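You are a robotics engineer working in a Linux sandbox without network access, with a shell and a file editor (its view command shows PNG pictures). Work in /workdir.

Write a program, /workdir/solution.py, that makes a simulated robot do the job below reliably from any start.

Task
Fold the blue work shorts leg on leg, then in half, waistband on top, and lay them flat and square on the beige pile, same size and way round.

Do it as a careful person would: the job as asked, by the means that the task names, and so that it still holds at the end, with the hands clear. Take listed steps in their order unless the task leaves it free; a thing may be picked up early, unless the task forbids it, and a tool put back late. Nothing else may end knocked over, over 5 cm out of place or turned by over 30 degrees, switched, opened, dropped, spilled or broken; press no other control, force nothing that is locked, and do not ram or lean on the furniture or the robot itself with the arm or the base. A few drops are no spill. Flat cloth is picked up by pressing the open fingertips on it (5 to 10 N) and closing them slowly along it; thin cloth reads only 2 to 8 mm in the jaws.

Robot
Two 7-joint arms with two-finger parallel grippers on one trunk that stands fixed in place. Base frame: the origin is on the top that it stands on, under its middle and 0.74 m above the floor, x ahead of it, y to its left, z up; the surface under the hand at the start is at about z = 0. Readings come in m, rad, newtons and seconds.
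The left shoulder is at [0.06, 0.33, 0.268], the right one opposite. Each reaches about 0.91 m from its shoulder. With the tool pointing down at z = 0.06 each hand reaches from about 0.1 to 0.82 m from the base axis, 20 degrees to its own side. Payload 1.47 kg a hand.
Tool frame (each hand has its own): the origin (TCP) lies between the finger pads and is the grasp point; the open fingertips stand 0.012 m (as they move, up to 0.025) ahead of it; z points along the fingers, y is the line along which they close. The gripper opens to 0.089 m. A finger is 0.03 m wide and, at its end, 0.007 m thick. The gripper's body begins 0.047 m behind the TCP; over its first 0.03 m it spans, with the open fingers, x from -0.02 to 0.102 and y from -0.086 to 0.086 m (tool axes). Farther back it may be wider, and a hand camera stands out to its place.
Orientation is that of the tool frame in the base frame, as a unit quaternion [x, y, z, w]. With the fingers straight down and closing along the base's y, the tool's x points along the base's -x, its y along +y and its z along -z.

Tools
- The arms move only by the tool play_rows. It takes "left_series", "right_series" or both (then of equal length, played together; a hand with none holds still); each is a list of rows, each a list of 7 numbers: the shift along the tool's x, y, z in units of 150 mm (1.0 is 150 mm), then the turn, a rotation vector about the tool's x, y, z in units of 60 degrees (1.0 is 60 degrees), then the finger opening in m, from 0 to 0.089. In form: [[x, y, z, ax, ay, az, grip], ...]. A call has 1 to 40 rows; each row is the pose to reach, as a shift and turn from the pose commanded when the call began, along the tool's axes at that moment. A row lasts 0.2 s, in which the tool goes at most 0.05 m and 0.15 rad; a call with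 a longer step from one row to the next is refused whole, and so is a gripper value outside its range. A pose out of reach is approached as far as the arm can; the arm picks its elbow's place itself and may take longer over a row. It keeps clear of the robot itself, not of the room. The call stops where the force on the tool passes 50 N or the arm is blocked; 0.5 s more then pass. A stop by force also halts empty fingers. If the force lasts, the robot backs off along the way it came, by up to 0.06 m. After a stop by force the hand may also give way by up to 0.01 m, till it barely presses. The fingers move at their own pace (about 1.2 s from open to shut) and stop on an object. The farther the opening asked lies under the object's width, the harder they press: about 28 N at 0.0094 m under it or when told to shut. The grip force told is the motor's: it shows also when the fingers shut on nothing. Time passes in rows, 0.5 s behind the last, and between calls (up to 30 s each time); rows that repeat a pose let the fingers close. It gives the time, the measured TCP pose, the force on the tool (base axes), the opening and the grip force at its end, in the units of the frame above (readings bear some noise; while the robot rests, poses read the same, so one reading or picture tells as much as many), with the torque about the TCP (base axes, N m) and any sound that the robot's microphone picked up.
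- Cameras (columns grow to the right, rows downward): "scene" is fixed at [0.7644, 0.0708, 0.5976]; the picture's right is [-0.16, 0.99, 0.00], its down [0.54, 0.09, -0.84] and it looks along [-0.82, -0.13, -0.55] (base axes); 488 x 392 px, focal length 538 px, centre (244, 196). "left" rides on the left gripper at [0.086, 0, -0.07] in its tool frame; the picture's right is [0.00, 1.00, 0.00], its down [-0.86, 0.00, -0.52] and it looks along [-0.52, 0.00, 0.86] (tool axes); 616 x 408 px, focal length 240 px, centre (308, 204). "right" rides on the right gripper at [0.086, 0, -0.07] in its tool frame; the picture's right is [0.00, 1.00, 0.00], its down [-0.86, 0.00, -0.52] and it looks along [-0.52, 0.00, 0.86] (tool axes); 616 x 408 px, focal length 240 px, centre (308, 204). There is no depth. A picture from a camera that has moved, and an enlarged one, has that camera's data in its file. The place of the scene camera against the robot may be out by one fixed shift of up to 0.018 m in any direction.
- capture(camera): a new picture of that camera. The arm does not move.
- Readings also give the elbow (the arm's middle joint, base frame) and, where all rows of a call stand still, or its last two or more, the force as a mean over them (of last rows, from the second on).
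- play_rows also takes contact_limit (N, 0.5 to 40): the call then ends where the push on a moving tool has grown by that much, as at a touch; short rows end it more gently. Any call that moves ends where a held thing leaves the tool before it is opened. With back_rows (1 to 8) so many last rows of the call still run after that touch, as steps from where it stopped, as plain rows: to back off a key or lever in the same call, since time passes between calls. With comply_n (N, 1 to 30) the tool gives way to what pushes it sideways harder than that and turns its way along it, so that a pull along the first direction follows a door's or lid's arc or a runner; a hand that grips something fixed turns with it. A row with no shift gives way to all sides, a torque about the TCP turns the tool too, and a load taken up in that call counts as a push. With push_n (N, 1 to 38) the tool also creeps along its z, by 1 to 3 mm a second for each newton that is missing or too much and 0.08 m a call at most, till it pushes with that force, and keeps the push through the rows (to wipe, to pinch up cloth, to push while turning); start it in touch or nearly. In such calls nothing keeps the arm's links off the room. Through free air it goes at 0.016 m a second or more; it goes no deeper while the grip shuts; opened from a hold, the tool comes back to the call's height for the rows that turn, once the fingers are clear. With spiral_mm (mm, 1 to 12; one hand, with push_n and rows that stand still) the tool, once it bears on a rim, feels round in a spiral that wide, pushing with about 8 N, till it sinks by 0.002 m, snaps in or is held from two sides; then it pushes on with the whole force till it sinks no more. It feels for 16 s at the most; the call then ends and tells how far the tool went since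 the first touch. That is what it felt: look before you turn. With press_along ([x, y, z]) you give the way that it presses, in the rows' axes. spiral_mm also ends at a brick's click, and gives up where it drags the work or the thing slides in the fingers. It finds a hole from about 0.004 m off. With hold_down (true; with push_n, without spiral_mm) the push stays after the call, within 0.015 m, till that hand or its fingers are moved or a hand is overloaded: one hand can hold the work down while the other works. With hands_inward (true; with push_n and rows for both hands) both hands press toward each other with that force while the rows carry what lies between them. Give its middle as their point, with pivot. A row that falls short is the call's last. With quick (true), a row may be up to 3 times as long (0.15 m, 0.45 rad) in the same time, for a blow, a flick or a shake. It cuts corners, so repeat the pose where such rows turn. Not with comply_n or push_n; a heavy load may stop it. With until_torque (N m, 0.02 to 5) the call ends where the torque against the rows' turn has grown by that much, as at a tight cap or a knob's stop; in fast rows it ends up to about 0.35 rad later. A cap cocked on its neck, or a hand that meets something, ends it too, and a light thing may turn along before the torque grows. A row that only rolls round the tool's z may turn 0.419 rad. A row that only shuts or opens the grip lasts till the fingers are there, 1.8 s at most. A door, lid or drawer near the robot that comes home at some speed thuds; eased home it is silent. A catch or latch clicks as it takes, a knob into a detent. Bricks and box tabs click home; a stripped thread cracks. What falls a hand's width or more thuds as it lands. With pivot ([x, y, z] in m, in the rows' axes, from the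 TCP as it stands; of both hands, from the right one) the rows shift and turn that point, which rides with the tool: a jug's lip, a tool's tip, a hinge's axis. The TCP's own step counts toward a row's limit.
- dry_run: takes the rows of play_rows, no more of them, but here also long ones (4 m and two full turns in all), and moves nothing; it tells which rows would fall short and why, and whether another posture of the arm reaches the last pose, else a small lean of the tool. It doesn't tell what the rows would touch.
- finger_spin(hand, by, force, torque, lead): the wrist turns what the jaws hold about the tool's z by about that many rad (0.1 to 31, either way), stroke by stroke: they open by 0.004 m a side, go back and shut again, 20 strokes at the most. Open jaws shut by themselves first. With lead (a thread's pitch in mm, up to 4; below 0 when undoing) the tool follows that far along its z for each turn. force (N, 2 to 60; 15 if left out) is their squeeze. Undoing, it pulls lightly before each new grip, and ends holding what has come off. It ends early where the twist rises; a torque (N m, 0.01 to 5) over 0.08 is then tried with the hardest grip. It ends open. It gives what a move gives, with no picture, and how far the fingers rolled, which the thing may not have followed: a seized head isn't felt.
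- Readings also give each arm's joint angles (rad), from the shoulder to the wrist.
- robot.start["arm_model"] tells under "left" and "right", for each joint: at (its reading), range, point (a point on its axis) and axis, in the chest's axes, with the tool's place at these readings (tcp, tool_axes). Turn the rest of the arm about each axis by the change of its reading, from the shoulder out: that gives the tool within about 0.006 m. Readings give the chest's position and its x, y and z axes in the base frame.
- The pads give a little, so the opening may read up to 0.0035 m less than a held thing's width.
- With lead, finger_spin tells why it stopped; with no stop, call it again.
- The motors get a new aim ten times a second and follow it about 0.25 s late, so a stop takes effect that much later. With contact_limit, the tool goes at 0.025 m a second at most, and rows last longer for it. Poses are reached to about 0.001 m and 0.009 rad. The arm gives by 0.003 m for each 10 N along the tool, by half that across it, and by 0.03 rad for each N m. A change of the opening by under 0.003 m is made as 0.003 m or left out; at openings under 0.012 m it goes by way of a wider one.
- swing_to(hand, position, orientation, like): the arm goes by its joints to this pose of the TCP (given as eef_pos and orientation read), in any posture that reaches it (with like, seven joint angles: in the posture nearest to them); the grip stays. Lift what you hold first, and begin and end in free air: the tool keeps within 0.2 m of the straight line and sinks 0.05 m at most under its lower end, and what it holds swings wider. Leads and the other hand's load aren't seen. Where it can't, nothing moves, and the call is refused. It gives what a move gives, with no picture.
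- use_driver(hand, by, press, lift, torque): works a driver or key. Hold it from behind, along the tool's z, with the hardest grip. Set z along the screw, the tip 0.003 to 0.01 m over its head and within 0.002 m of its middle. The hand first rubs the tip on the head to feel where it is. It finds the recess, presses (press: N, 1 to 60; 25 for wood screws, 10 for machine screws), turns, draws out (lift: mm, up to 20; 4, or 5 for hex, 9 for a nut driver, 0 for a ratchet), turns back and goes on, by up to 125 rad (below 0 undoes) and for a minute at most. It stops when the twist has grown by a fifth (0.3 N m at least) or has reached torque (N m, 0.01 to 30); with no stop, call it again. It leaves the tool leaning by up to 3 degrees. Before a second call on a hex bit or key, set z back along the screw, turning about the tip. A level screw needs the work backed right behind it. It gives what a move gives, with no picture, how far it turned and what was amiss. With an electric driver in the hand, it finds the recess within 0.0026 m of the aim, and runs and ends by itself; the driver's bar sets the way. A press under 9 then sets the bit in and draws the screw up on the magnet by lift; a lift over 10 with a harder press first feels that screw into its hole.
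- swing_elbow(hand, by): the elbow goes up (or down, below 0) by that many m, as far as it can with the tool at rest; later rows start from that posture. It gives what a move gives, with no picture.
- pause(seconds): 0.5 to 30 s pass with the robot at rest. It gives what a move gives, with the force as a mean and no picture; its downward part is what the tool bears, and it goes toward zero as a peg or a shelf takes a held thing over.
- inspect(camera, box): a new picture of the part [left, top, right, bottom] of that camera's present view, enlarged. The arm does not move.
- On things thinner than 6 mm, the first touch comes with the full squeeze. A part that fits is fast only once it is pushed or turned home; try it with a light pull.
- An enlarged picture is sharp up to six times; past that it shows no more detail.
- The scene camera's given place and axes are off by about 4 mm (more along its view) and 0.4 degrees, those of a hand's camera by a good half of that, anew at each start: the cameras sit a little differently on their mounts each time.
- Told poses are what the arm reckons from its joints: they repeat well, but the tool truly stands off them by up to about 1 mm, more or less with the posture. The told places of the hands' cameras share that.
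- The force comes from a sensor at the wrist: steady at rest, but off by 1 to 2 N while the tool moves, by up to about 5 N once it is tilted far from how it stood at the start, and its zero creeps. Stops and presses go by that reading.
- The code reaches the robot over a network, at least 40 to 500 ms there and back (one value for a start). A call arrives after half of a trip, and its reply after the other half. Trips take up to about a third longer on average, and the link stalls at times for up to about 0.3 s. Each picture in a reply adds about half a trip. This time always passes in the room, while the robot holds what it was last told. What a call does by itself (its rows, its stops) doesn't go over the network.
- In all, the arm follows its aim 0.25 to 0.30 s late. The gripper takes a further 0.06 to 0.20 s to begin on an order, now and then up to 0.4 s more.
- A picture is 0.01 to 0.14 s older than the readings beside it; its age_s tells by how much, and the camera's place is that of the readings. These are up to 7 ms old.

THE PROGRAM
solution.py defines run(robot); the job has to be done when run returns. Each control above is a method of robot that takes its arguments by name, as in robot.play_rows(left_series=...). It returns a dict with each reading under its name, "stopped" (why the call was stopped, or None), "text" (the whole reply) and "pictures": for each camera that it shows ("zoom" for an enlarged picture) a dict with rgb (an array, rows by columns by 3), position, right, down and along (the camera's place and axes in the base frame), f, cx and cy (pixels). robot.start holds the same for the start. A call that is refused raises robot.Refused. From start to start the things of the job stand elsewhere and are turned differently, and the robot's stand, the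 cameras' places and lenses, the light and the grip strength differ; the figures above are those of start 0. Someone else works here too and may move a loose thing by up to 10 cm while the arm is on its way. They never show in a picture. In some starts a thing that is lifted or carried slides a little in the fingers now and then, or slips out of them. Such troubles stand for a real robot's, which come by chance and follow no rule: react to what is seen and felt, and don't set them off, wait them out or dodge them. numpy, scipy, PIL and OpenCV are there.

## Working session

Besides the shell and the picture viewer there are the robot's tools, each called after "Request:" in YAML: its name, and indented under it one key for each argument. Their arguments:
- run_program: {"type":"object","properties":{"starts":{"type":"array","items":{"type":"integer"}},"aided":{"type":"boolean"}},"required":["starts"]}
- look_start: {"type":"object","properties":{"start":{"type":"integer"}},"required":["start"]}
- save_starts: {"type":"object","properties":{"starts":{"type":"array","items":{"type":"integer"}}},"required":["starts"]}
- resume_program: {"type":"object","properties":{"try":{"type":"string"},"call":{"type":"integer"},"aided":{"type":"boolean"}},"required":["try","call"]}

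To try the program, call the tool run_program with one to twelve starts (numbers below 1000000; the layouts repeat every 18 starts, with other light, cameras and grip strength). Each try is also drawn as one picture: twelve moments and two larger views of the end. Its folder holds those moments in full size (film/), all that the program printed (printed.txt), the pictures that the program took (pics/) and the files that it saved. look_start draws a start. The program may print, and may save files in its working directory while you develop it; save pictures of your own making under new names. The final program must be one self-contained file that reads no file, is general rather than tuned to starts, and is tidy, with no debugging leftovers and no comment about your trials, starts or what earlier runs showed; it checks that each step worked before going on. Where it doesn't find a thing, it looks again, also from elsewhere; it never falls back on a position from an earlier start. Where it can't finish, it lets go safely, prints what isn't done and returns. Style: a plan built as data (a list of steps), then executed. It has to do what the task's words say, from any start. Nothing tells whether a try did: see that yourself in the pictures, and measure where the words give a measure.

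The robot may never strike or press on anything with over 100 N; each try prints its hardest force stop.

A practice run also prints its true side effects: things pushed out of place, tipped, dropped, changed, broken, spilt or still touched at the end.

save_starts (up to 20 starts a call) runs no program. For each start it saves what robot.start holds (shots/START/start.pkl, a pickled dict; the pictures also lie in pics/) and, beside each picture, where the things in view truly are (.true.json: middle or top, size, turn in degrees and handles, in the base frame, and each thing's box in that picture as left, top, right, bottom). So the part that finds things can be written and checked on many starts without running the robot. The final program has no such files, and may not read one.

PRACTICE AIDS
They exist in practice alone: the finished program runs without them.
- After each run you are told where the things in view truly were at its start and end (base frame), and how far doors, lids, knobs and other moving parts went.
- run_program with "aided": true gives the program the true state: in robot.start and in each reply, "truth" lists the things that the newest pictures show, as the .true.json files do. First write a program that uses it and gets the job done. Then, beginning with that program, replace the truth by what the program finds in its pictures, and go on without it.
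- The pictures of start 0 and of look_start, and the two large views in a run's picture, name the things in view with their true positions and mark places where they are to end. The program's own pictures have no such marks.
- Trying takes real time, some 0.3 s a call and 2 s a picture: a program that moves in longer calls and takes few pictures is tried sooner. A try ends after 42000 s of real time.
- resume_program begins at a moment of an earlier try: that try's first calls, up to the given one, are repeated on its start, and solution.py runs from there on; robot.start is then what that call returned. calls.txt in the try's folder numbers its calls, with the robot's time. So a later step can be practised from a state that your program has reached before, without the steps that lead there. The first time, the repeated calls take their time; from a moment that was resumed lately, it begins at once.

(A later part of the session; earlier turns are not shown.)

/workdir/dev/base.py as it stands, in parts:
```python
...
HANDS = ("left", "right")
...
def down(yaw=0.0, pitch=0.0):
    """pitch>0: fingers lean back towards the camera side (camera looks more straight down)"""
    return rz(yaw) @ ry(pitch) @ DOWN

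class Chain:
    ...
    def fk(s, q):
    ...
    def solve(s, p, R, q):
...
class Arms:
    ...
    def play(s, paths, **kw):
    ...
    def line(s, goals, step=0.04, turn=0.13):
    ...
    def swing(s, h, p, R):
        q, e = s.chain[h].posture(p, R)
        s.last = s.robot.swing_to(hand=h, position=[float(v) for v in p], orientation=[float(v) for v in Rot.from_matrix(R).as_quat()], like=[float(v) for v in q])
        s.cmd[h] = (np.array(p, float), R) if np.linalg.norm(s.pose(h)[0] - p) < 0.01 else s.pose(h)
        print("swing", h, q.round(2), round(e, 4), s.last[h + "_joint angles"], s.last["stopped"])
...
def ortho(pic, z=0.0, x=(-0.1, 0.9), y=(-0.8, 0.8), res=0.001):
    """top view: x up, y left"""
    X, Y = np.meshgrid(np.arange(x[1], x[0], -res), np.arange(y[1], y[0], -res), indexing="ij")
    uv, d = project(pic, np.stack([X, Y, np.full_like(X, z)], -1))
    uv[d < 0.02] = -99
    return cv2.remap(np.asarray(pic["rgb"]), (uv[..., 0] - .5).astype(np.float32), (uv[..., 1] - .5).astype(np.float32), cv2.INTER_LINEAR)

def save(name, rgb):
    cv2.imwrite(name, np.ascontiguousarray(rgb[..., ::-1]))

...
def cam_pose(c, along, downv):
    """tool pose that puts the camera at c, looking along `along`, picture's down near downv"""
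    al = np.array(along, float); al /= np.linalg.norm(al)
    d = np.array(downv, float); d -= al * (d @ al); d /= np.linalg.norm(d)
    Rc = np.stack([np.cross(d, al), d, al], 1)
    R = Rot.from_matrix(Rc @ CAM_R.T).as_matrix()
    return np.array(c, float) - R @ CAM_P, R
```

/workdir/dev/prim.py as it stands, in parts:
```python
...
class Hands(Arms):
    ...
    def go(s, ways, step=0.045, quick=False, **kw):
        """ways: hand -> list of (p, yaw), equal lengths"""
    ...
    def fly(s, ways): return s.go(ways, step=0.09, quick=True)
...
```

View /tmp/a.png

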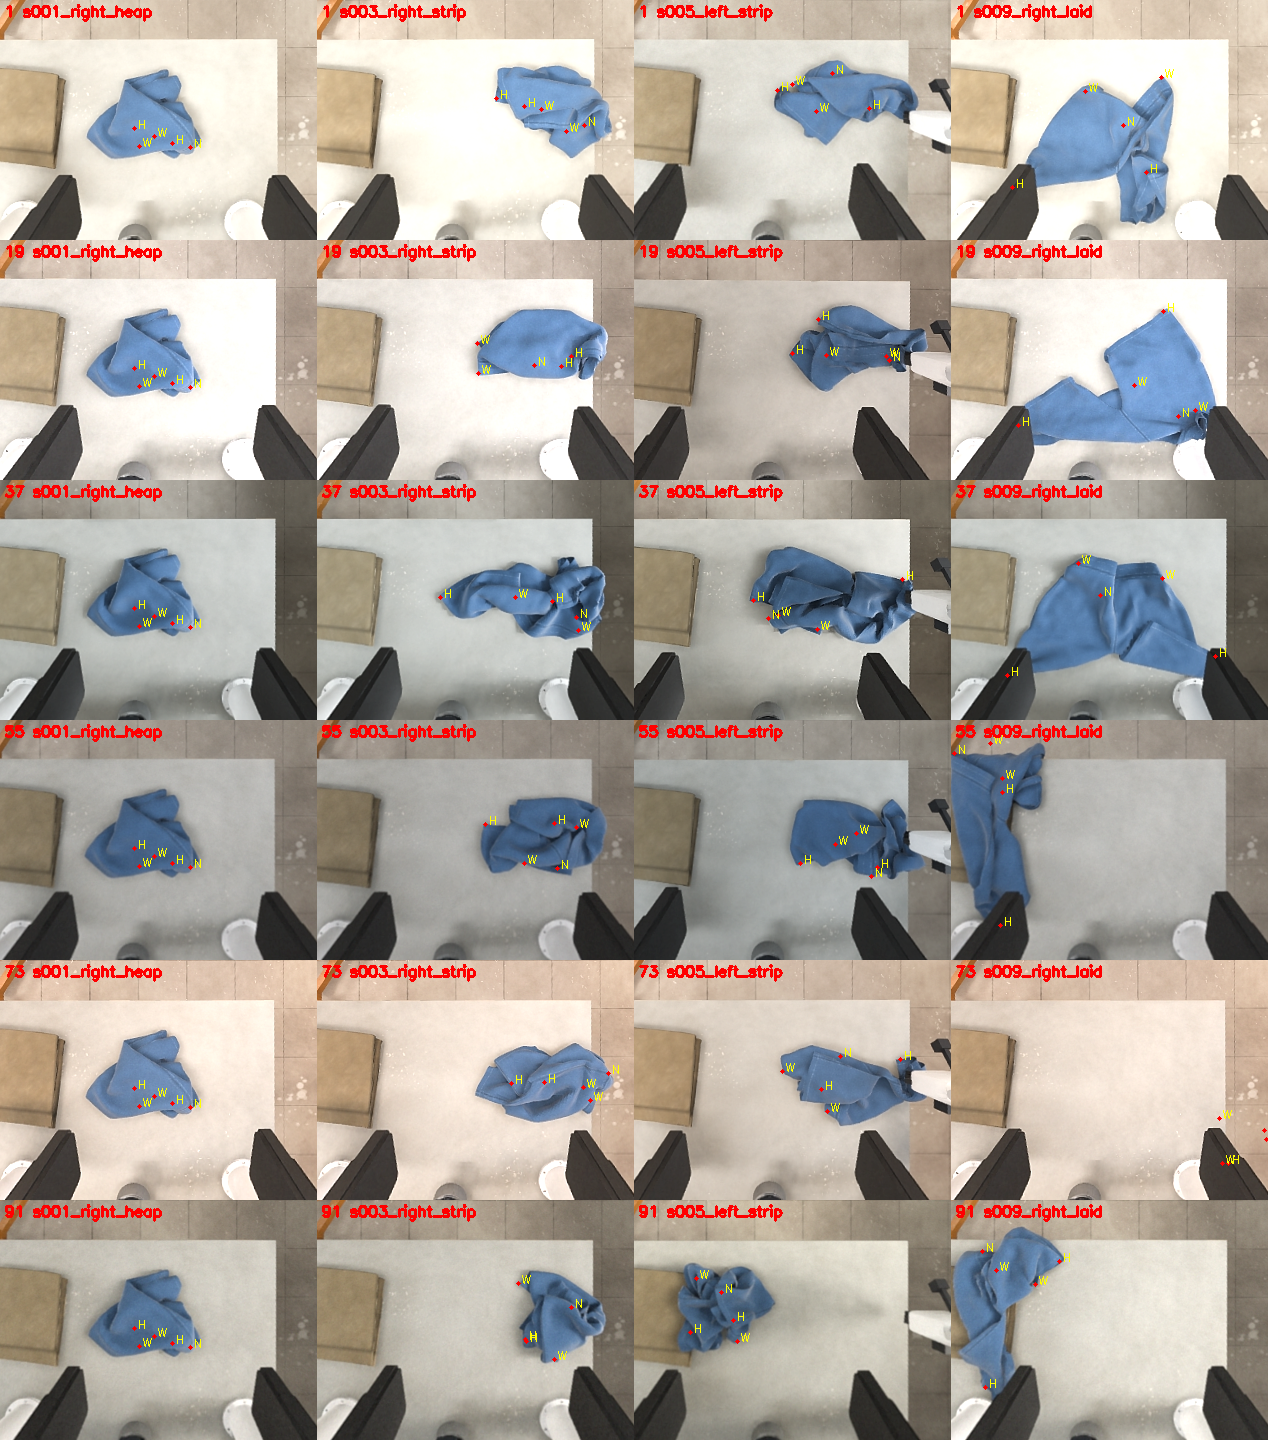

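```bash
cd /workdir; for s in 1 19 37 55 73 91; do echo == $s; grep -E "^(hang|pinch|stretch|stopped)" runs/010_start$s/printed.txt | sed -e 's/ q \[.*\]//' -e "s/{'centre.*//" | cut -c1-220; done; python3 - <<'E'
import cv2,glob,numpy as np
rows=[]
for s in (1,19,37,55,73,91):
    fs=sorted(glob.glob(f'runs/010_start{s}/s*scene*.png'))
    r=[cv2.resize(cv2.imread(f),(366,294)) for f in fs]
    r+= [r[0]*0]*(3-len(r))
    rows.append(np.hstack(r))
cv2.imwrite('/tmp/m.png',np.hstack([np.vstack(rows[:3]),np.vstack(rows[3:])]))
E
```

```text
== 1
pinch right t 16.1 p [0.3644, -0.0345, 0.0396] F [-0.3, 0.7, 4.3] w 0.0044 gf 28.2 None
hang right t 19.5 p [0.3779, 0.1201, 0.7578] F [-0.1, -0.1, -2.6] w 0.0039 gf 27.9 None
hang t 19.5 own [[0.392, 0.159, 0.435], [0.448, 0.175, 0.36], [0.41, 0.103, 0.472], [0.333, 0.147, 0.566]] neck [0.416, 0.11, 0.586] open 0.13 top 0.778 
pinch right t 37.3 p [0.4439, -0.1645, 0.034] F [0.2, 1.2, 7.0] w 0.006 gf 21.4 None
hang right t 40.7 p [0.382, 0.12, 0.7574] F [-0.5, 0.1, -2.4] w 0.0039 gf 27.8 None
hang t 40.7 own [[0.395, 0.249, 0.265], [0.362, 0.213, 0.641], [0.399, 0.194, 0.361], [0.409, 0.121, 0.244]] neck [0.531, 0.161, 0.346] open 0.11 top 0.774 
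pinch left t 56.0 p [0.4153, -0.0569, 0.0292] F [-1.4, 0.4, 7.5] w 0.0104 gf 24.2 None
stretch 0.56 [-0.2, 17.2, -0.9] [0.2, -17.1, -1.4] 0.0057 0.0081
stretch t 62.1 own [[0.528, 0.196, 0.481], [0.619, -0.232, 0.47], [0.628, -0.206, 0.17], [0.613, -0.011, 0.185]] neck [0.514, -0.125, 0.207] open 0.17 top 0.516 
== 19
pinch right t 17.3 p [0.4776, -0.0841, 0.0295] F [-0.6, -0.8, 7.0] w 0.0035 gf 27.6 None
hang right t 20.6 p [0.3802, 0.121, 0.7562] F [0.0, -0.9, -2.1] w 0.0032 gf 27.7 None
hang t 20.6 own [[0.416, 0.069, 0.551], [0.403, 0.078, 0.533], [0.413, 0.158, 0.343], [0.345, 0.207, 0.336]] neck [0.359, 0.05, 0.392] open 0.1 top 0.776 
pinch right t 38.9 p [0.3624, -0.1145, 0.0354] F [0.1, -3.0, 7.6] w 0.0061 gf 21.9 None
hang right t 42.2 p [0.3806, 0.119, 0.7572] F [-0.3, -0.7, -2.0] w 0.0043 gf 17.4 None
hang t 42.2 own [[0.423, 0.153, 0.385], [0.367, 0.1, 0.165], [0.375, 0.205, 0.413], [0.353, 0.163, 0.734]] neck [0.37, 0.166, 0.604] open 0.08 top 0.78 
pinch left t 58.9 p [0.3788, -0.1018, 0.0319] F [0.3, -2.2, 7.3] w 0.0067 gf 21.8 None
stretch 0.56 [-0.1, 4.9, -1.7] [0.3, -5.5, -1.1] 0.0052 0.0052
stretch t 64.4 own [[0.58, -0.263, 0.13], [0.556, 0.175, 0.489], [0.491, -0.157, 0.244], [0.543, -0.328, 0.496]] neck [0.531, -0.297, 0.37] open 0.24 top 0.514 
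== 37
pinch right t 18.4 p [0.326, 0.101, 0.0327] F [-0.1, -0.8, 6.2] w 0.0083 gf 27.8 None
hang right t 22.1 p [0.3831, 0.123, 0.7556] F [0.4, 0.2, -1.8] w 0.0057 gf 20.9 None
hang t 22.1 own [[0.36, 0.173, 0.629], [0.348, 0.228, 0.228], [0.444, 0.086, 0.302], [0.334, 0.169, 0.536]] neck [0.357, 0.045, 0.469] open 0.13 top 0.778 
pinch right t 47.2 p [0.3685, 0.0006, 0.0279] F [-0.8, 0.6, 5.9] w 0.0057 gf 5.3 None
hang right t 50.7 p [0.3819, 0.121, 0.7567] F [0.1, 0.4, -1.6] w 0.0023 gf 27.5 None
hang t 50.7 own [[0.347, 0.095, 0.068], [0.421, 0.138, 0.762], [0.32, 0.254, 0.325], [0.293, 0.05, 0.106]] neck [0.368, 0.166, 0.206] open 0.13 top 0.774 
pinch left t 71.7 p [0.3815, 0.0226, 0.0271] F [-0.7, -0.1, 6.6] w 0.0052 gf 3.2 None
stretch 0.56 [0.1, 1.4, -0.8] [-0.4, -1.3, -0.9] 0.0023 0.0031
stretch 0.58 [0.3, 2.2, -1.0] [-0.2, -1.9, -1.2] 0.0023 0.0031
stretch 0.6 [0.1, 2.6, -1.0] [-0.1, -2.1, -1.2] 0.0023 0.0031
stretch 0.62 [0.2, 3.0, -1.1] [-0.2, -2.6, -1.3] 0.0023 0.0031
stretch 0.64 [0.1, 4.0, -0.8] [-0.7, -3.4, -1.4] 0.0023 0.0031
stretch t 82.4 own [[0.525, 0.212, 0.483], [0.589, -0.42, 0.481], [0.55, -0.235, 0.12], [0.586, 0.013, 0.116]] neck [0.49, -0.062, 0.142] open 0.21 top 0.506 
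== 55
pinch right t 16.6 p [0.2918, 0.0172, 0.0312] F [0.5, 1.3, 6.3] w 0.0073 gf 20.3 None
hang right t 20.1 p [0.3844, 0.1233, 0.7549] F [0.5, 0.5, -2.0] w 0.0057 gf 16.8 None
hang t 20.1 own [[0.483, 0.101, 0.48], [0.432, 0.163, 0.203], [0.387, 0.068, 0.357], [0.403, 0.208, 0.696]] neck [0.359, 0.15, 0.53] open 0.1 top 0.774 
pinch right t 39.3 p [0.3514, -0.1244, 0.0351] F [0.6, 0.8, 6.1] w 0.0044 gf 25.6 None
hang right t 42.9 p [0.3818, 0.1175, 0.7577] F [0.6, 0.4, -1.8] w 0.0039 gf 25.7 None
hang t 42.9 own [[0.338, 0.171, 0.259], [0.328, 0.179, 0.577], [0.397, 0.116, 0.456], [0.386, 0.046, 0.29]] neck [0.324, 0.13, 0.407] open 0.13 top 0.757 
pinch left t 56.6 p [0.3461, -0.1011, 0.027] F [0.2, -0.5, 6.4] w 0.0044 gf 15.8 None
stopped: stopped in row 1 (right hand): the held thing left the tool; the commanded pose is now the measured one
stretch 0.56 [0.3, 0.8, -0.2] [0.6, 0.8, -2.1] 0.0 0.0036
stretch 0.58 [0.3, 0.4, -0.3] [0.2, 0.0, -2.0] 0.0 0.0036
stretch 0.6 [0.3, 0.3, -0.1] [0.0, 0.1, -2.2] 0.0 0.0036
stretch 0.62 [0.1, 0.6, 0.2] [0.4, 0.0, -2.5] 0.0 0.0036
stretch 0.64 [0.2, 0.7, 0.4] [0.3, 0.0, -2.3] 0.0 0.0036
stretch 0.66 [0.1, 0.8, 0.4] [0.1, 0.0, -2.0] 0.0 0.0036
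stretch 0.68 [-0.2, 0.8, 0.2] [0.3, 0.4, -2.3] 0.0 0.0036
stretch 0.7 [0.2, 0.7, 0.1] [0.4, -0.1, -2.2] 0.0 0.0036
stretch 0.72 [-0.1, 0.7, 0.0] [0.1, 0.1, -2.3] 0.0 0.0036
stretch 0.74 [-0.1, 0.6, 0.1] [0.0, 0.2, -1.9] 0.0 0.0036
stretch t 69.7 own [[0.516, 0.294, 0.466], [0.501, 0.24, 0.014], [0.643, 0.239, -0.095], [0.654, 0.229, 0.122]] neck [0.638, 0.34, 0.014] open 0.15 top 0.515 
== 73
pinch right t 15.6 p [0.3149, -0.154, 0.0421] F [0.4, 1.8, 6.4] w 0.0072 gf 24.2 None
hang right t 18.9 p [0.3816, 0.1215, 0.7554] F [0.0, 1.0, -0.6] w 0.0068 gf 22.3 None
hang t 18.9 own [[0.446, 0.143, 0.287], [0.447, 0.097, 0.437], [0.428, 0.111, 0.663], [0.381, 0.085, 0.588]] neck [0.393, 0.118, 0.73] open 0.1 top 0.778 
pinch right t 38.2 p [0.3338, -0.1118, 0.0274] F [-1.0, -0.2, 6.9] w 0.0044 gf 25.9 None
hang right t 41.7 p [0.3789, 0.1215, 0.7566] F [-0.2, 1.7, -1.2] w 0.004 gf 25.7 None
hang t 41.7 own [[0.433, 0.18, 0.541], [0.327, 0.062, 0.268], [0.348, 0.186, 0.246], [0.359, 0.021, 0.324]] neck [0.464, 0.125, 0.329] open 0.11 top 0.787 
pinch left t 57.8 p [0.4126, -0.0766, 0.0332] F [1.1, -1.6, 6.8] w 0.008 gf 25.4 None
stopped: stopped in row 1 (left hand): the held thing left the tool; the commanded pose is now the measured one
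stretch 0.56 [-0.3, -1.1, -1.9] [0.6, -0.5, 0.0] 0.004 0.0
stretch 0.58 [-0.3, -0.5, -2.4] [0.1, 0.0, -0.2] 0.004 0.0
stretch 0.6 [0.0, -0.2, -2.6] [0.5, -0.7, 0.0] 0.004 0.0
stretch 0.62 [0.0, -0.2, -2.4] [0.3, -0.2, 0.0] 0.004 0.0
stretch 0.64 [-0.1, 0.0, -2.4] [0.1, -0.6, -0.1] 0.004 0.0
stretch 0.66 [0.2, 0.0, -2.3] [0.6, -0.7, -0.3] 0.004 0.0
stretch 0.68 [-0.1, -0.3, -2.4] [0.3, -0.6, -0.1] 0.004 0.0
stretch 0.7 [-0.4, -0.3, -2.5] [0.2, -0.7, -0.1] 0.004 0.0
stretch 0.72 [-0.3, -0.2, -2.4] [0.3, -0.4, -0.1] 0.004 0.0
stretch 0.74 [-0.2, 0.0, -2.7] [0.2, -0.6, 0.2] 0.004 0.0
stretch t 73.9 own [[0.584, -0.498, 0.283], [0.492, -0.46, -0.014], [0.586, -0.42, 0.001], [0.463, -0.431, 0.062]] neck [0.57, -0.562, 0.083] open 0.09 top 0.519 
== 91
pinch right t 21.4 p [0.452, -0.0068, 0.0341] F [-1.1, -0.4, 6.1] w 0.0064 gf 6.4 None
hang right t 24.9 p [0.3779, 0.1202, 0.7579] F [0.6, 0.5, -2.3] w 0.004 gf 21.2 None
hang t 24.9 own [[0.397, 0.076, 0.444], [0.416, 0.099, 0.382], [0.357, 0.208, 0.42], [0.461, 0.054, 0.473]] neck [0.496, 0.209, 0.529] open 0.13 top 0.76 
pinch right t 44.2 p [0.4059, -0.2414, 0.0311] F [-1.0, 2.6, 13.6] w 0.0044 gf 4.8 None
stopped: stopped in row 13 (right hand): the held thing left the tool; the commanded pose is now the measured one
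hang right t 47.9 p [0.3815, 0.1148, 0.7557] F [0.4, 0.7, 0.6] w 0.0 gf 17.4 stopped in row 13 (right hand): the held thing left the tool; the commanded pose is now the measured one
hang t 47.9 own [[0.367, 0.095, 0.08], [0.322, 0.23, 0.034], [0.486, 0.213, 0.031], [0.295, 0.089, 0.006]] neck [0.441, 0.139, 0.001] open 0.21 top 0.108 
stopped: stopped in row 3 (left hand): the force on the tool passed its limit at 50 N (the readings are from after the stop); the commanded pose is now the measured one
pinch left t 65.2 p [0.3353, 0.2323, 0.0566] F [-0.9, -4.8, 6.9] w 0.0048 gf 14.1 None
stretch 0.56 [0.0, 0.6, 0.2] [0.1, 0.0, -2.3] 0.0 0.0027
stretch 0.58 [-0.2, 0.6, -0.1] [0.0, -0.2, -2.3] 0.0 0.0027
stretch 0.6 [-0.3, 0.8, 0.1] [0.0, -0.2, -1.8] 0.0 0.0027
stretch 0.62 [0.1, 0.5, 0.0] [0.2, -0.1, -2.6] 0.0 0.0027
stretch 0.64 [-0.3, 0.5, 0.3] [0.2, -0.3, -2.6] 0.0 0.0027
stretch 0.66 [0.2, 0.3, -0.3] [0.0, -0.1, -2.4] 0.0 0.0027
stretch 0.68 [-0.2, 0.4, -0.2] [0.0, -0.2, -2.5] 0.0 0.0027
stretch 0.7 [-0.3, 0.6, 0.1] [0.0, -0.3, -2.5] 0.0 0.0027
stretch 0.72 [-0.3, 0.6, 0.0] [0.0, -0.4, -2.4] 0.0 0.0027
stretch 0.74 [-0.2, 0.8, -0.2] [0.1, -0.3, -2.4] 0.0 0.0027
stretch t 79.7 own [[0.509, 0.081, 0.005], [0.549, 0.322, 0.483], [0.538, 0.282, 0.071], [0.466, 0.151, 0.008]] neck [0.573, 0.295, 0.012] open 0.15 top 0.519 
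```

View /workdir/runs/010_start37/film.png

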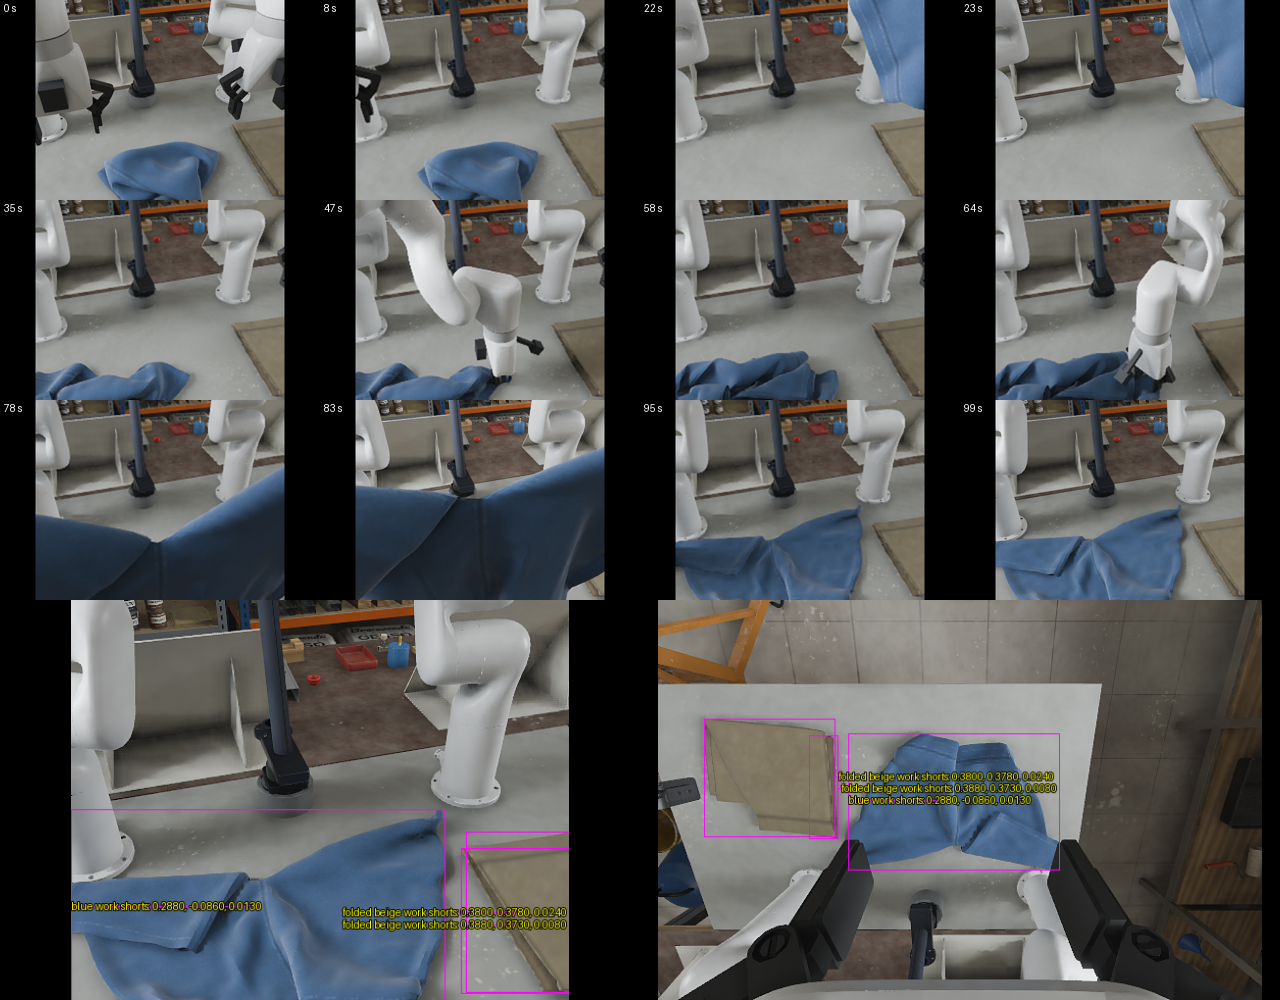

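```bash
cd /workdir; python3 - <<'E'
import sys,json,pickle,glob
sys.path.insert(0,'dev')
from base import *
for s in range(18):
    th={}
    for f in glob.glob(f'shots/{s}/pics/*.true.json'):
        for t in json.load(open(f))['things']:
            th[(t['name'],round(t['centre'][2],2))]=t
    st=pickle.load(open(f'shots/{s}/start.pkl','rb'))
    print(s,[(k[0][:8],t['centre'],t.get('yaw')) for k,t in th.items()], np.round(st['pictures']['scene']['position'],2), np.round(st['left_eef_pos'],2), np.round(st['right_eef_pos'],2))
p=pickle.load(open('runs/008_start2/pics.pkl','rb'))
print(type(p), len(p), [type(x) for x in p] if isinstance(p,list) else p.keys())
E
```

```text
0 [('blue wor', [0.244, -0.018, 0.027], None), ('folded b', [0.309, -0.406, 0.024], -91.0), ('folded b', [0.301, -0.406, 0.008], -94.0)] [0.76 0.07 0.6 ] [0.36 0.14 0.35] [ 0.36 -0.14  0.34]
1 [('blue wor', [0.359, -0.054, 0.027], None), ('folded b', [0.38, 0.378, 0.024], 85.0), ('folded b', [0.388, 0.373, 0.008], 82.0)] [-0.13 -0.41  0.68] [0.39 0.06 0.32] [ 0.4  -0.23  0.28]
2 [('blue wor', [0.183, -0.095, 0.027], None), ('folded b', [0.482, 0.339, 0.024], 63.0), ('folded b', [0.484, 0.324, 0.008], 61.0)] [ 0.75 -0.27  0.75] [0.46 0.07 0.27] [ 0.38 -0.26  0.3 ]
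3 [('blue wor', [0.342, -0.21, 0.027], None), ('folded b', [0.342, 0.203, 0.024], 98.0), ('folded b', [0.349, 0.2, 0.008], 96.0)] [ 0.92 -0.15  0.56] [ 0.46 -0.01  0.36] [ 0.35 -0.38  0.35]
4 [('blue wor', [0.351, -0.213, 0.027], None), ('folded b', [0.349, 0.238, 0.024], 78.0), ('folded b', [0.351, 0.228, 0.008], 75.0)] [ 0.74 -0.1   0.78] [ 0.46 -0.01  0.35] [ 0.41 -0.42  0.31]
5 [('blue wor', [0.255, -0.176, 0.027], None), ('folded b', [0.359, 0.24, 0.024], 100.0), ('folded b', [0.365, 0.236, 0.008], 98.0)] [ 0.88 -0.36  0.71] [ 0.53 -0.01  0.26] [ 0.39 -0.51  0.32]
6 [('blue wor', [0.318, -0.282, 0.027], None), ('folded b', [0.357, 0.121, 0.024], 109.0), ('folded b', [0.368, 0.112, 0.008], 106.0)] [ 0.84 -0.32  0.69] [ 0.49 -0.08  0.24] [ 0.43 -0.47  0.28]
7 [('blue wor', [0.257, -0.231, 0.027], None), ('folded b', [0.32, 0.16, 0.024], 105.0), ('folded b', [0.328, 0.153, 0.008], 102.0)] [ 0.89 -0.4   0.63] [ 0.46 -0.01  0.36] [ 0.45 -0.46  0.26]
8 [('blue wor', [0.331, -0.289, 0.027], None), ('folded b', [0.308, 0.163, 0.024], 83.0), ('folded b', [0.315, 0.155, 0.008], 81.0)] [ 0.86 -0.45  0.67] [ 0.46 -0.03  0.34] [ 0.34 -0.51  0.34]
9 [('blue wor', [0.316, -0.31, 0.027], None), ('folded b', [0.324, 0.163, 0.024], 106.0), ('folded b', [0.333, 0.155, 0.008], 104.0)] [ 0.83 -0.54  0.59] [ 0.46 -0.02  0.31] [ 0.43 -0.45  0.36]
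10 [('blue wor', [0.273, -0.159, 0.027], None), ('folded b', [0.354, 0.248, 0.024], 74.0), ('folded b', [0.352, 0.236, 0.008], 71.0)] [0.6  0.25 0.56] [ 0.32 -0.03  0.37] [ 0.35 -0.51  0.28]
11 [('blue wor', [0.266, -0.339, 0.027], None), ('folded b', [0.311, 0.192, 0.024], 93.0), ('folded b', [0.319, 0.193, 0.008], 90.0)] [ 1.11 -0.23  0.85] [ 0.46 -0.03  0.3 ] [ 0.36 -0.4   0.33]
12 [('blue wor', [0.333, -0.112, 0.027], None)] [ 1.24 -0.36  0.75] [0.46 0.01 0.31] [ 0.38 -0.52  0.33]
13 [('blue wor', [0.275, -0.292, 0.027], None), ('folded b', [0.309, 0.158, 0.024], 105.0), ('folded b', [0.317, 0.151, 0.008], 103.0)] [ 0.74 -0.45  0.77] [ 0.49 -0.01  0.27] [ 0.35 -0.48  0.37]
14 [('blue wor', [0.182, -0.078, 0.027], None), ('folded b', [0.507, 0.339, 0.024], 40.0), ('folded b', [0.509, 0.33, 0.008], 38.0)] [-0.26 -0.38  0.63] [0.38 0.09 0.3 ] [ 0.33 -0.2   0.35]
15 [('blue wor', [0.341, -0.372, 0.027], None), ('folded b', [0.326, 0.161, 0.024], 78.0), ('folded b', [0.328, 0.152, 0.008], 76.0)] [ 0.87 -0.35  0.57] [ 0.39 -0.05  0.28] [ 0.35 -0.49  0.36]
16 [('blue wor', [0.286, -0.116, 0.027], None), ('folded b', [0.375, 0.363, 0.024], 80.0), ('folded b', [0.379, 0.354, 0.008], 78.0)] [ 0.83 -0.22  0.55] [0.38 0.09 0.33] [ 0.36 -0.29  0.34]
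17 [('blue wor', [0.34, -0.195, 0.027], None), ('folded b', [0.345, 0.181, 0.024], 89.0), ('folded b', [0.353, 0.18, 0.008], 86.0)] [ 0.72 -0.24  0.81] [ 0.46 -0.02  0.31] [ 0.42 -0.51  0.27]
<class 'list'> 2 [<class 'dict'>, <class 'dict'>]
```

```bash
cd /workdir; python3 - <<'E'
import sys,json,pickle,glob
sys.path.insert(0,'dev')
from base import *
ims=[]
for s in (0,1,2,14,6,7,8,9,11,10,4,5):
    P=pickle.load(open(f'runs/008_start{s}/pics.pkl','rb'))
    res=0.0035
    a=ortho(P[0],0,(-0.3,0.9),(-0.85,0.75),res); b=ortho(P[1],0,(-0.3,0.9),(-0.85,0.75),res)
    im=a.copy(); c=int((0.75-0.0)/res); im[:,:c]=b[:,:c]
    im=np.clip(im*1.2,0,255).astype(np.uint8)
    for x in np.arange(-0.2,0.9,0.2):
        for y in np.arange(-0.8,0.75,0.2):
            cv2.circle(im,(int((0.75-y)/res),int((0.9-x)/res)),1,(255,0,0),-1)
    for y in (0.33,-0.33): cv2.circle(im,(int((0.75-y)/res),int((0.9-0.06)/res)),int(0.065/res),(0,255,0),1)
    cv2.putText(im,str(s),(5,25),0,0.9,(255,0,0),2)
    ims.append(im)
save('/tmp/m.png',np.vstack([np.hstack(ims[i:i+3]) for i in range(0,12,3)]))
E
```

```text
(no output)
```

View /tmp/m.png

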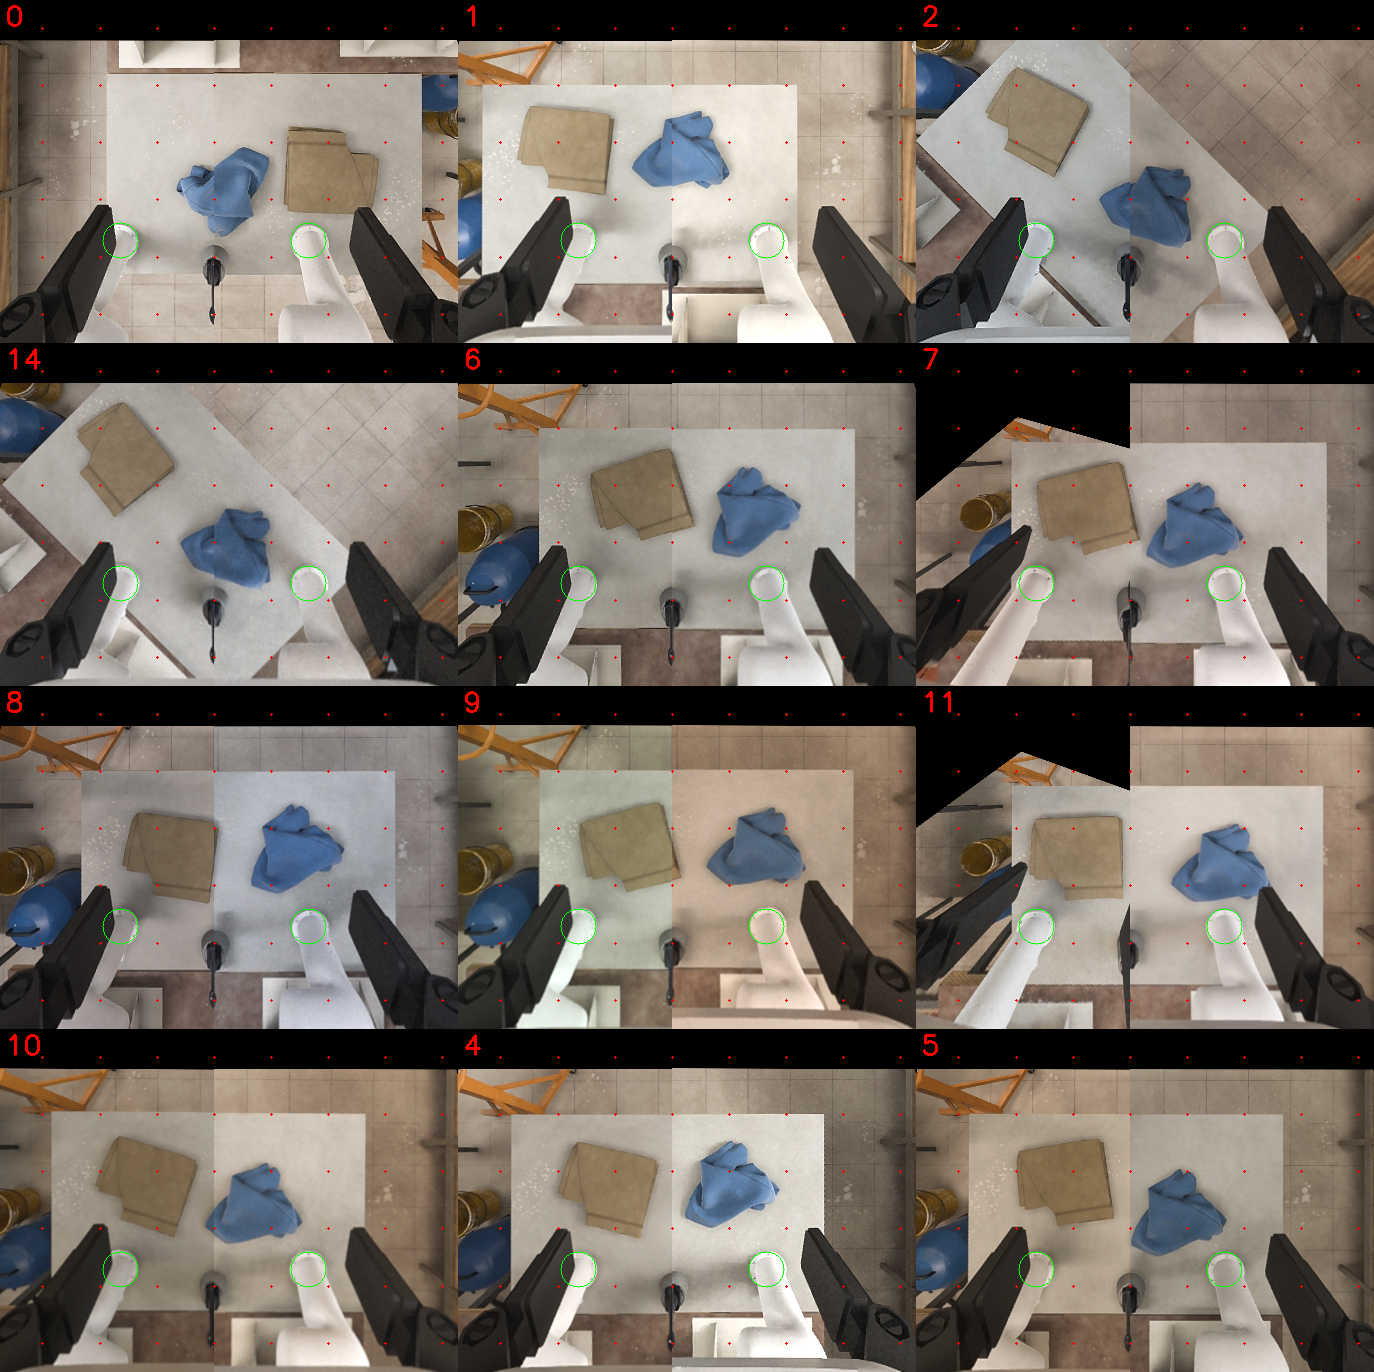

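```bash
cd /workdir; grep -hE "q \[|^swing" runs/010_start37/printed.txt runs/010_start19/printed.txt | sed -e 's/F \[[^]]*\]//' | cut -c1-200; python3 - <<'E'
import pickle,numpy as np
st=pickle.load(open('shots/1/start.pkl','rb'))
np.set_printoptions(precision=3,suppress=True)
for h in ('left','right'):
    m=st['arm_model'][h]
    for k,v in m.items(): print(h,k,np.array(v))
print(st.keys())
E
```

```text
swing right [ 0.09 -0.54  0.    2.33  0.    1.35  0.09] 0.0001 [0.098, -0.538, -0.003, 2.332, -0.002, 1.349, 0.094] None
swing left [ 0.22 -0.37  0.    2.2   0.    1.31  0.22] 0.0 [0.197, -0.374, 0.016, 2.204, 0.009, 1.311, 0.213] None
pinch right t 18.4 p [0.326, 0.101, 0.0327]  w 0.0083 gf 27.8 q [0.51, 0.485, 0.518, 2.093, -0.394, 0.651, 1.211] None
hang right t 22.1 p [0.3831, 0.123, 0.7556]  w 0.0057 gf 20.9 q [0.312, -0.044, 0.6, 1.093, 0.058, 0.983, 0.026] None
laid right t 29.2 p [0.3804, -0.4013, 0.0597]  w 0.0057 gf 20.2 q [-0.187, -0.127, -0.031, 2.751, -0.016, 0.517, -0.211] None
pinch right t 47.2 p [0.3685, 0.0006, 0.0279]  w 0.0057 gf 5.3 q [0.305, 0.347, 0.499, 2.304, -0.319, 0.553, -0.4] None
hang right t 50.7 p [0.3819, 0.121, 0.7567]  w 0.0023 gf 27.5 q [0.253, -0.058, 0.646, 1.101, 0.082, 0.979, 0.014] None
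laid right t 57.8 p [0.379, -0.402, 0.0589]  w 0.0023 gf 27.9 q [-0.236, -0.126, 0.016, 2.749, 0.003, 0.522, -0.225] None
pinch left t 71.7 p [0.3815, 0.0226, 0.0271]  w 0.0052 gf 3.2 q [0.401, 0.305, 0.347, 2.34, -0.208, 0.52, -0.154] None
 right t 89.2 p [0.1688, -0.4165, 0.0402]  w 0.0023 gf 27.9 q [-0.417, -0.241, -0.269, 2.923, -0.08, 0.998, -0.593] None
 left t 89.2 p [0.1707, 0.2205, 0.0396]  w 0.0031 gf 27.5 q [0.262, -0.309, 0.579, 2.934, 0.206, 0.949, 0.614] None
swing right [ 0.09 -0.54  0.    2.33  0.    1.35  0.09] 0.0001 [0.091, -0.541, 0.002, 2.332, 0.002, 1.349, 0.094] None
swing left [ 0.22 -0.37  0.    2.21  0.    1.31  0.22] 0.0 [0.234, -0.375, -0.014, 2.204, -0.003, 1.311, 0.22] None
pinch right t 17.3 p [0.4776, -0.0841, 0.0295]  w 0.0035 gf 27.6 q [0.314, 0.384, 0.215, 2.19, -0.147, 0.574, -0.78] None
hang right t 20.6 p [0.3802, 0.121, 0.7562]  w 0.0032 gf 27.7 q [0.447, -0.059, 0.468, 1.112, 0.054, 0.972, 0.035] None
laid right t 27.2 p [0.3773, -0.4013, 0.058]  w 0.0032 gf 28.3 q [-0.038, -0.134, -0.19, 2.761, -0.058, 0.511, -0.176] None
pinch right t 38.9 p [0.3624, -0.1145, 0.0354]  w 0.0061 gf 21.9 q [0.208, 0.086, 0.401, 2.608, -0.087, 0.456, 0.431] None
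hang right t 42.2 p [0.3806, 0.119, 0.7572]  w 0.0043 gf 17.4 q [0.386, -0.059, 0.517, 1.105, 0.079, 0.983, 0.017] None
laid right t 48.8 p [0.3788, -0.4011, 0.0583]  w 0.0049 gf 18.1 q [-0.087, -0.127, -0.138, 2.754, -0.044, 0.515, -0.185] None
pinch left t 58.9 p [0.3788, -0.1018, 0.0319]  w 0.0067 gf 21.8 q [0.571, 0.536, 0.382, 1.972, -0.305, 0.677, 1.155] None
 right t 70.4 p [0.1688, -0.375, 0.0385]  w 0.0052 gf 19.5 q [-0.141, -0.197, -0.272, 2.923, -0.058, 1.047, -0.346] None
 left t 70.4 p [0.1705, 0.1787, 0.0409]  w 0.0052 gf 17.9 q [0.354, -0.332, 0.653, 2.918, 0.271, 0.869, 0.733] None
left at [ 0.568 -0.181  0.118  1.963  0.021  1.357 -2.463]
left range [[-3.054  3.054]
 [-2.025  2.059]
 [-3.054  3.054]
 [-0.052  3.159]
 [-3.054  3.054]
 [-1.658  3.107]
 [-3.054  3.054]]
left point [[0.06  0.33  0.   ]
 [0.06  0.33  0.   ]
 [0.016 0.358 0.288]
 [0.056 0.326 0.298]
 [0.328 0.104 0.301]
 [0.328 0.104 0.301]
 [0.387 0.056 0.204]]
left axis [[ 0.     0.    -1.   ]
 [ 0.538  0.843  0.   ]
 [ 0.152 -0.097 -0.984]
 [ 0.631  0.775  0.021]
 [-0.761  0.614  0.211]
 [ 0.628  0.778  0.   ]
 [-0.001  0.     1.   ]]
left slides [False False False False False False False]
left tcp [0.387 0.056 0.054]
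left tool_axes [[-1.     0.001 -0.001]
 [ 0.001  1.    -0.   ]
 [ 0.001 -0.    -1.   ]]
right at [ 1.333 -0.673 -0.813  2.272 -0.48   1.393 -2.409]
right range [[-3.054  3.054]
 [-2.025  2.059]
 [-3.054  3.054]
 [-0.052  3.159]
 [-3.054  3.054]
 [-1.658  3.107]
 [-3.054  3.054]]
right point [[ 0.06  -0.33   0.   ]
 [ 0.06  -0.33   0.   ]
 [ 0.017 -0.507  0.229]
 [ 0.061 -0.489  0.252]
 [ 0.344 -0.282  0.259]
 [ 0.344 -0.282  0.259]
 [ 0.401 -0.231  0.162]]
right axis [[ 0.     0.     1.   ]
 [-0.972  0.236  0.   ]
 [-0.147 -0.606  0.782]
 [-0.534  0.714  0.453]
 [ 0.731  0.659 -0.176]
 [-0.67   0.743 -0.002]
 [ 0.001 -0.001 -1.   ]]
right slides [False False False False False False False]
right tcp [ 0.401 -0.231  0.012]
right tool_axes [[-1.    -0.001 -0.001]
 [-0.001  1.    -0.001]
 [ 0.001 -0.001 -1.   ]]
dict_keys(['stopped', 'text', 't', 'left_eef_pos', 'left_orientation', 'left_wrist_force', 'left_wrist_torque', 'left_width', 'left_grip_force', 'left_joint angles', 'left_elbow', 'right_eef_pos', 'right_orientation', 'right_wrist_force', 'right_wrist_torque', 'right_width', 'right_grip_force', 'right_joint angles', 'right_elbow', 'chest position', 'chest axes', 'pictures', 'arm_model'])
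```

```bash
cd /workdir; mkdir -p dev/old; cp solution.py dev/old/exp010.py; cat > dev/kin.py <<'E'
"""kinematic stand-in for the robot: least-norm tracking of rows"""
import sys, pickle, math
sys.path.insert(0, "/workdir/dev")
import numpy as np
from scipy.spatial.transform import Rotation as Rot
from base import Chain, HANDS
class Refused(Exception): pass
def track(ch, q, p, R, n=4):
    for it in range(n):
        pe, Re, P, A = ch.fk(q)
        e = np.r_[p - pe, 0.3 * Rot.from_matrix(R @ Re.T).as_rotvec()]
        J = np.r_[np.cross(A, pe - P).T, 0.3 * A.T]
        dq = J.T @ np.linalg.solve(J @ J.T + 1e-4 * np.eye(6), e)
        q = np.clip(q + dq * min(1, 0.2 / max(abs(dq).max(), 1e-9)), ch.range[:, 0], ch.range[:, 1])
        if np.linalg.norm(e) < 5e-4: break
    pe, Re, P, A = ch.fk(q)
    return q, np.linalg.norm(np.r_[p - pe, 0.3 * Rot.from_matrix(R @ Re.T).as_rotvec()])
class Mock:
    Refused = Refused
    def __init__(s, layout):
        s.start = pickle.load(open(f"/workdir/shots/{layout}/start.pkl", "rb"))
        s.ch = {h: Chain(s.start, h) for h in HANDS}
        s.q = {h: np.array(s.start[h + "_joint angles"]) for h in HANDS}
        s.w = {h: 0.089 for h in HANDS}
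        s.t = 0; s.trace = []; s.tag = ""
    def reply(s):
        r = dict(stopped=None, text="", t=round(s.t, 1), pictures={})
        for h in HANDS:
            p, R, P, A = s.ch[h].fk(s.q[h])
            r.update({h + "_eef_pos": list(p), h + "_orientation": list(Rot.from_matrix(R).as_quat()), h + "_wrist_force": [0, 0, 0], h + "_width": max(s.w[h], 0.004),
                      h + "_grip_force": 0, h + "_joint angles": list(s.q[h]), h + "_elbow": list(P[3])})
        return r
    def play_rows(s, left_series=None, right_series=None, quick=False, **kw):
        ser = {h: v for h, v in (("left", left_series), ("right", right_series)) if v}
        assert len({len(v) for v in ser.values()}) == 1
        n = len(next(iter(ser.values()))); assert 1 <= n <= 40
        base = {h: s.ch[h].fk(s.q[h])[:2] for h in ser}; prev = dict(base); k = 3 if quick else 1
        for i in range(n):
            err = {}
            for h, v in ser.items():
                p0, R0 = base[h]; r = np.array(v[i])
                p = p0 + R0 @ r[:3] * 0.15; R = R0 @ Rot.from_rotvec(r[3:6] * math.pi / 3).as_matrix()
                d = Rot.from_matrix(prev[h][1].T @ R).as_rotvec()
                if np.linalg.norm(p - prev[h][0]) > 0.05 * k or np.linalg.norm(d) > 0.15 * k: raise Refused(f"step too long {h} {i}")
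                assert 0 <= r[6] <= 0.089
                q0 = s.q[h]
                for f in (0.5, 1): s.q[h], e = track(s.ch[h], s.q[h], prev[h][0] + f * (p - prev[h][0]), prev[h][1] @ Rot.from_rotvec(f * d).as_matrix())
                err[h] = (e, abs(s.q[h] - q0).max())
                prev[h] = (p, R); s.w[h] = r[6]
            s.t += 0.2; s.trace.append((s.tag, s.t, dict(s.q), err))
        s.t += 0.8
        return s.reply()
    def swing_to(s, hand, position, orientation, like):
        q0 = s.q[hand]
        q, e = track(s.ch[hand], np.array(like), np.array(position), Rot.from_quat(orientation).as_matrix(), 30)
        for f in np.linspace(0.1, 1, 10):
            s.q[hand] = q0 + f * (q - q0); s.trace.append((s.tag, s.t, dict(s.q), {hand: (e, 0)}))
        s.t += 3
        return s.reply()
    def pause(s, seconds): s.t += seconds; return s.reply()
E
cat > /tmp/t1.py <<'E'
import sys; sys.path.insert(0,'/workdir/dev')
from prim import *
from kin import *
m=Mock(1); a=Hands(m)
R_,L_="right","left"
a.swing(R_, [0.38, -0.3, 0.3], down(math.pi)); a.swing(L_, [0.42, 0.25, 0.3], down(math.pi))
a.yaw = {L_: math.pi, R_: math.pi}
p, R = cam_pose([0.49,-0.1, 0.6], [-0.27, 0, -1], [-1, 0, 0])
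a.play(a.line({R_: (p, R)}, step=0.09, turn=0.28), quick=True)
y=math.atan2(0.431,0.266)+math.pi-0.42
for y in (y,):
    a.fly({R_:[([0.326,0.101,0.13],y)]}); a.go({R_:[([0.326,0.101,0.0327],y)]}); print(m.q[R_].round(2))
a.go({R_: [([0.326,0.101, 0.12], y), ([0.38, -0.05, 0.55], math.pi + 0.6), ([0.38, 0.12, 0.76], math.pi + 0.9)]}, step=0.07, quick=True); print(m.q[R_].round(2))
a.go({R_: [([0.38, -0.38, 0.2], math.pi), ([0.38, -0.40, 0.06], math.pi)]}); print(m.q[R_].round(2))
E
python3 /tmp/t1.py
```

```text
swing right [ 0.09 -0.54  0.    2.33  0.    1.35  0.09] 0.0001 [np.float64(0.09147360627483136), np.float64(-0.540957838085254), np.float64(0.0017410325572808638), np.float64(2.3324275859231856), np.float64(0.0008792185605231428), np.float64(1.3500345971837389), np.float64(0.09288892242933056)] None
swing left [ 0.22 -0.37  0.    2.2   0.    1.31  0.22] 0.0 [np.float64(0.21592522423051386), np.float64(-0.37411251852180233), np.float64(0.002408493538738385), np.float64(2.204623707246272), np.float64(0.0009873908985076514), np.float64(1.3110337912316241), np.float64(0.21808250987218036)] None
[ 0.51  0.49  0.52  2.08 -0.39  0.66  0.69]
[ 0.28 -0.06  0.62  1.1   0.08  0.97  0.02]
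[-0.2  -0.13 -0.02  2.75 -0.01  0.52 -0.21]
```

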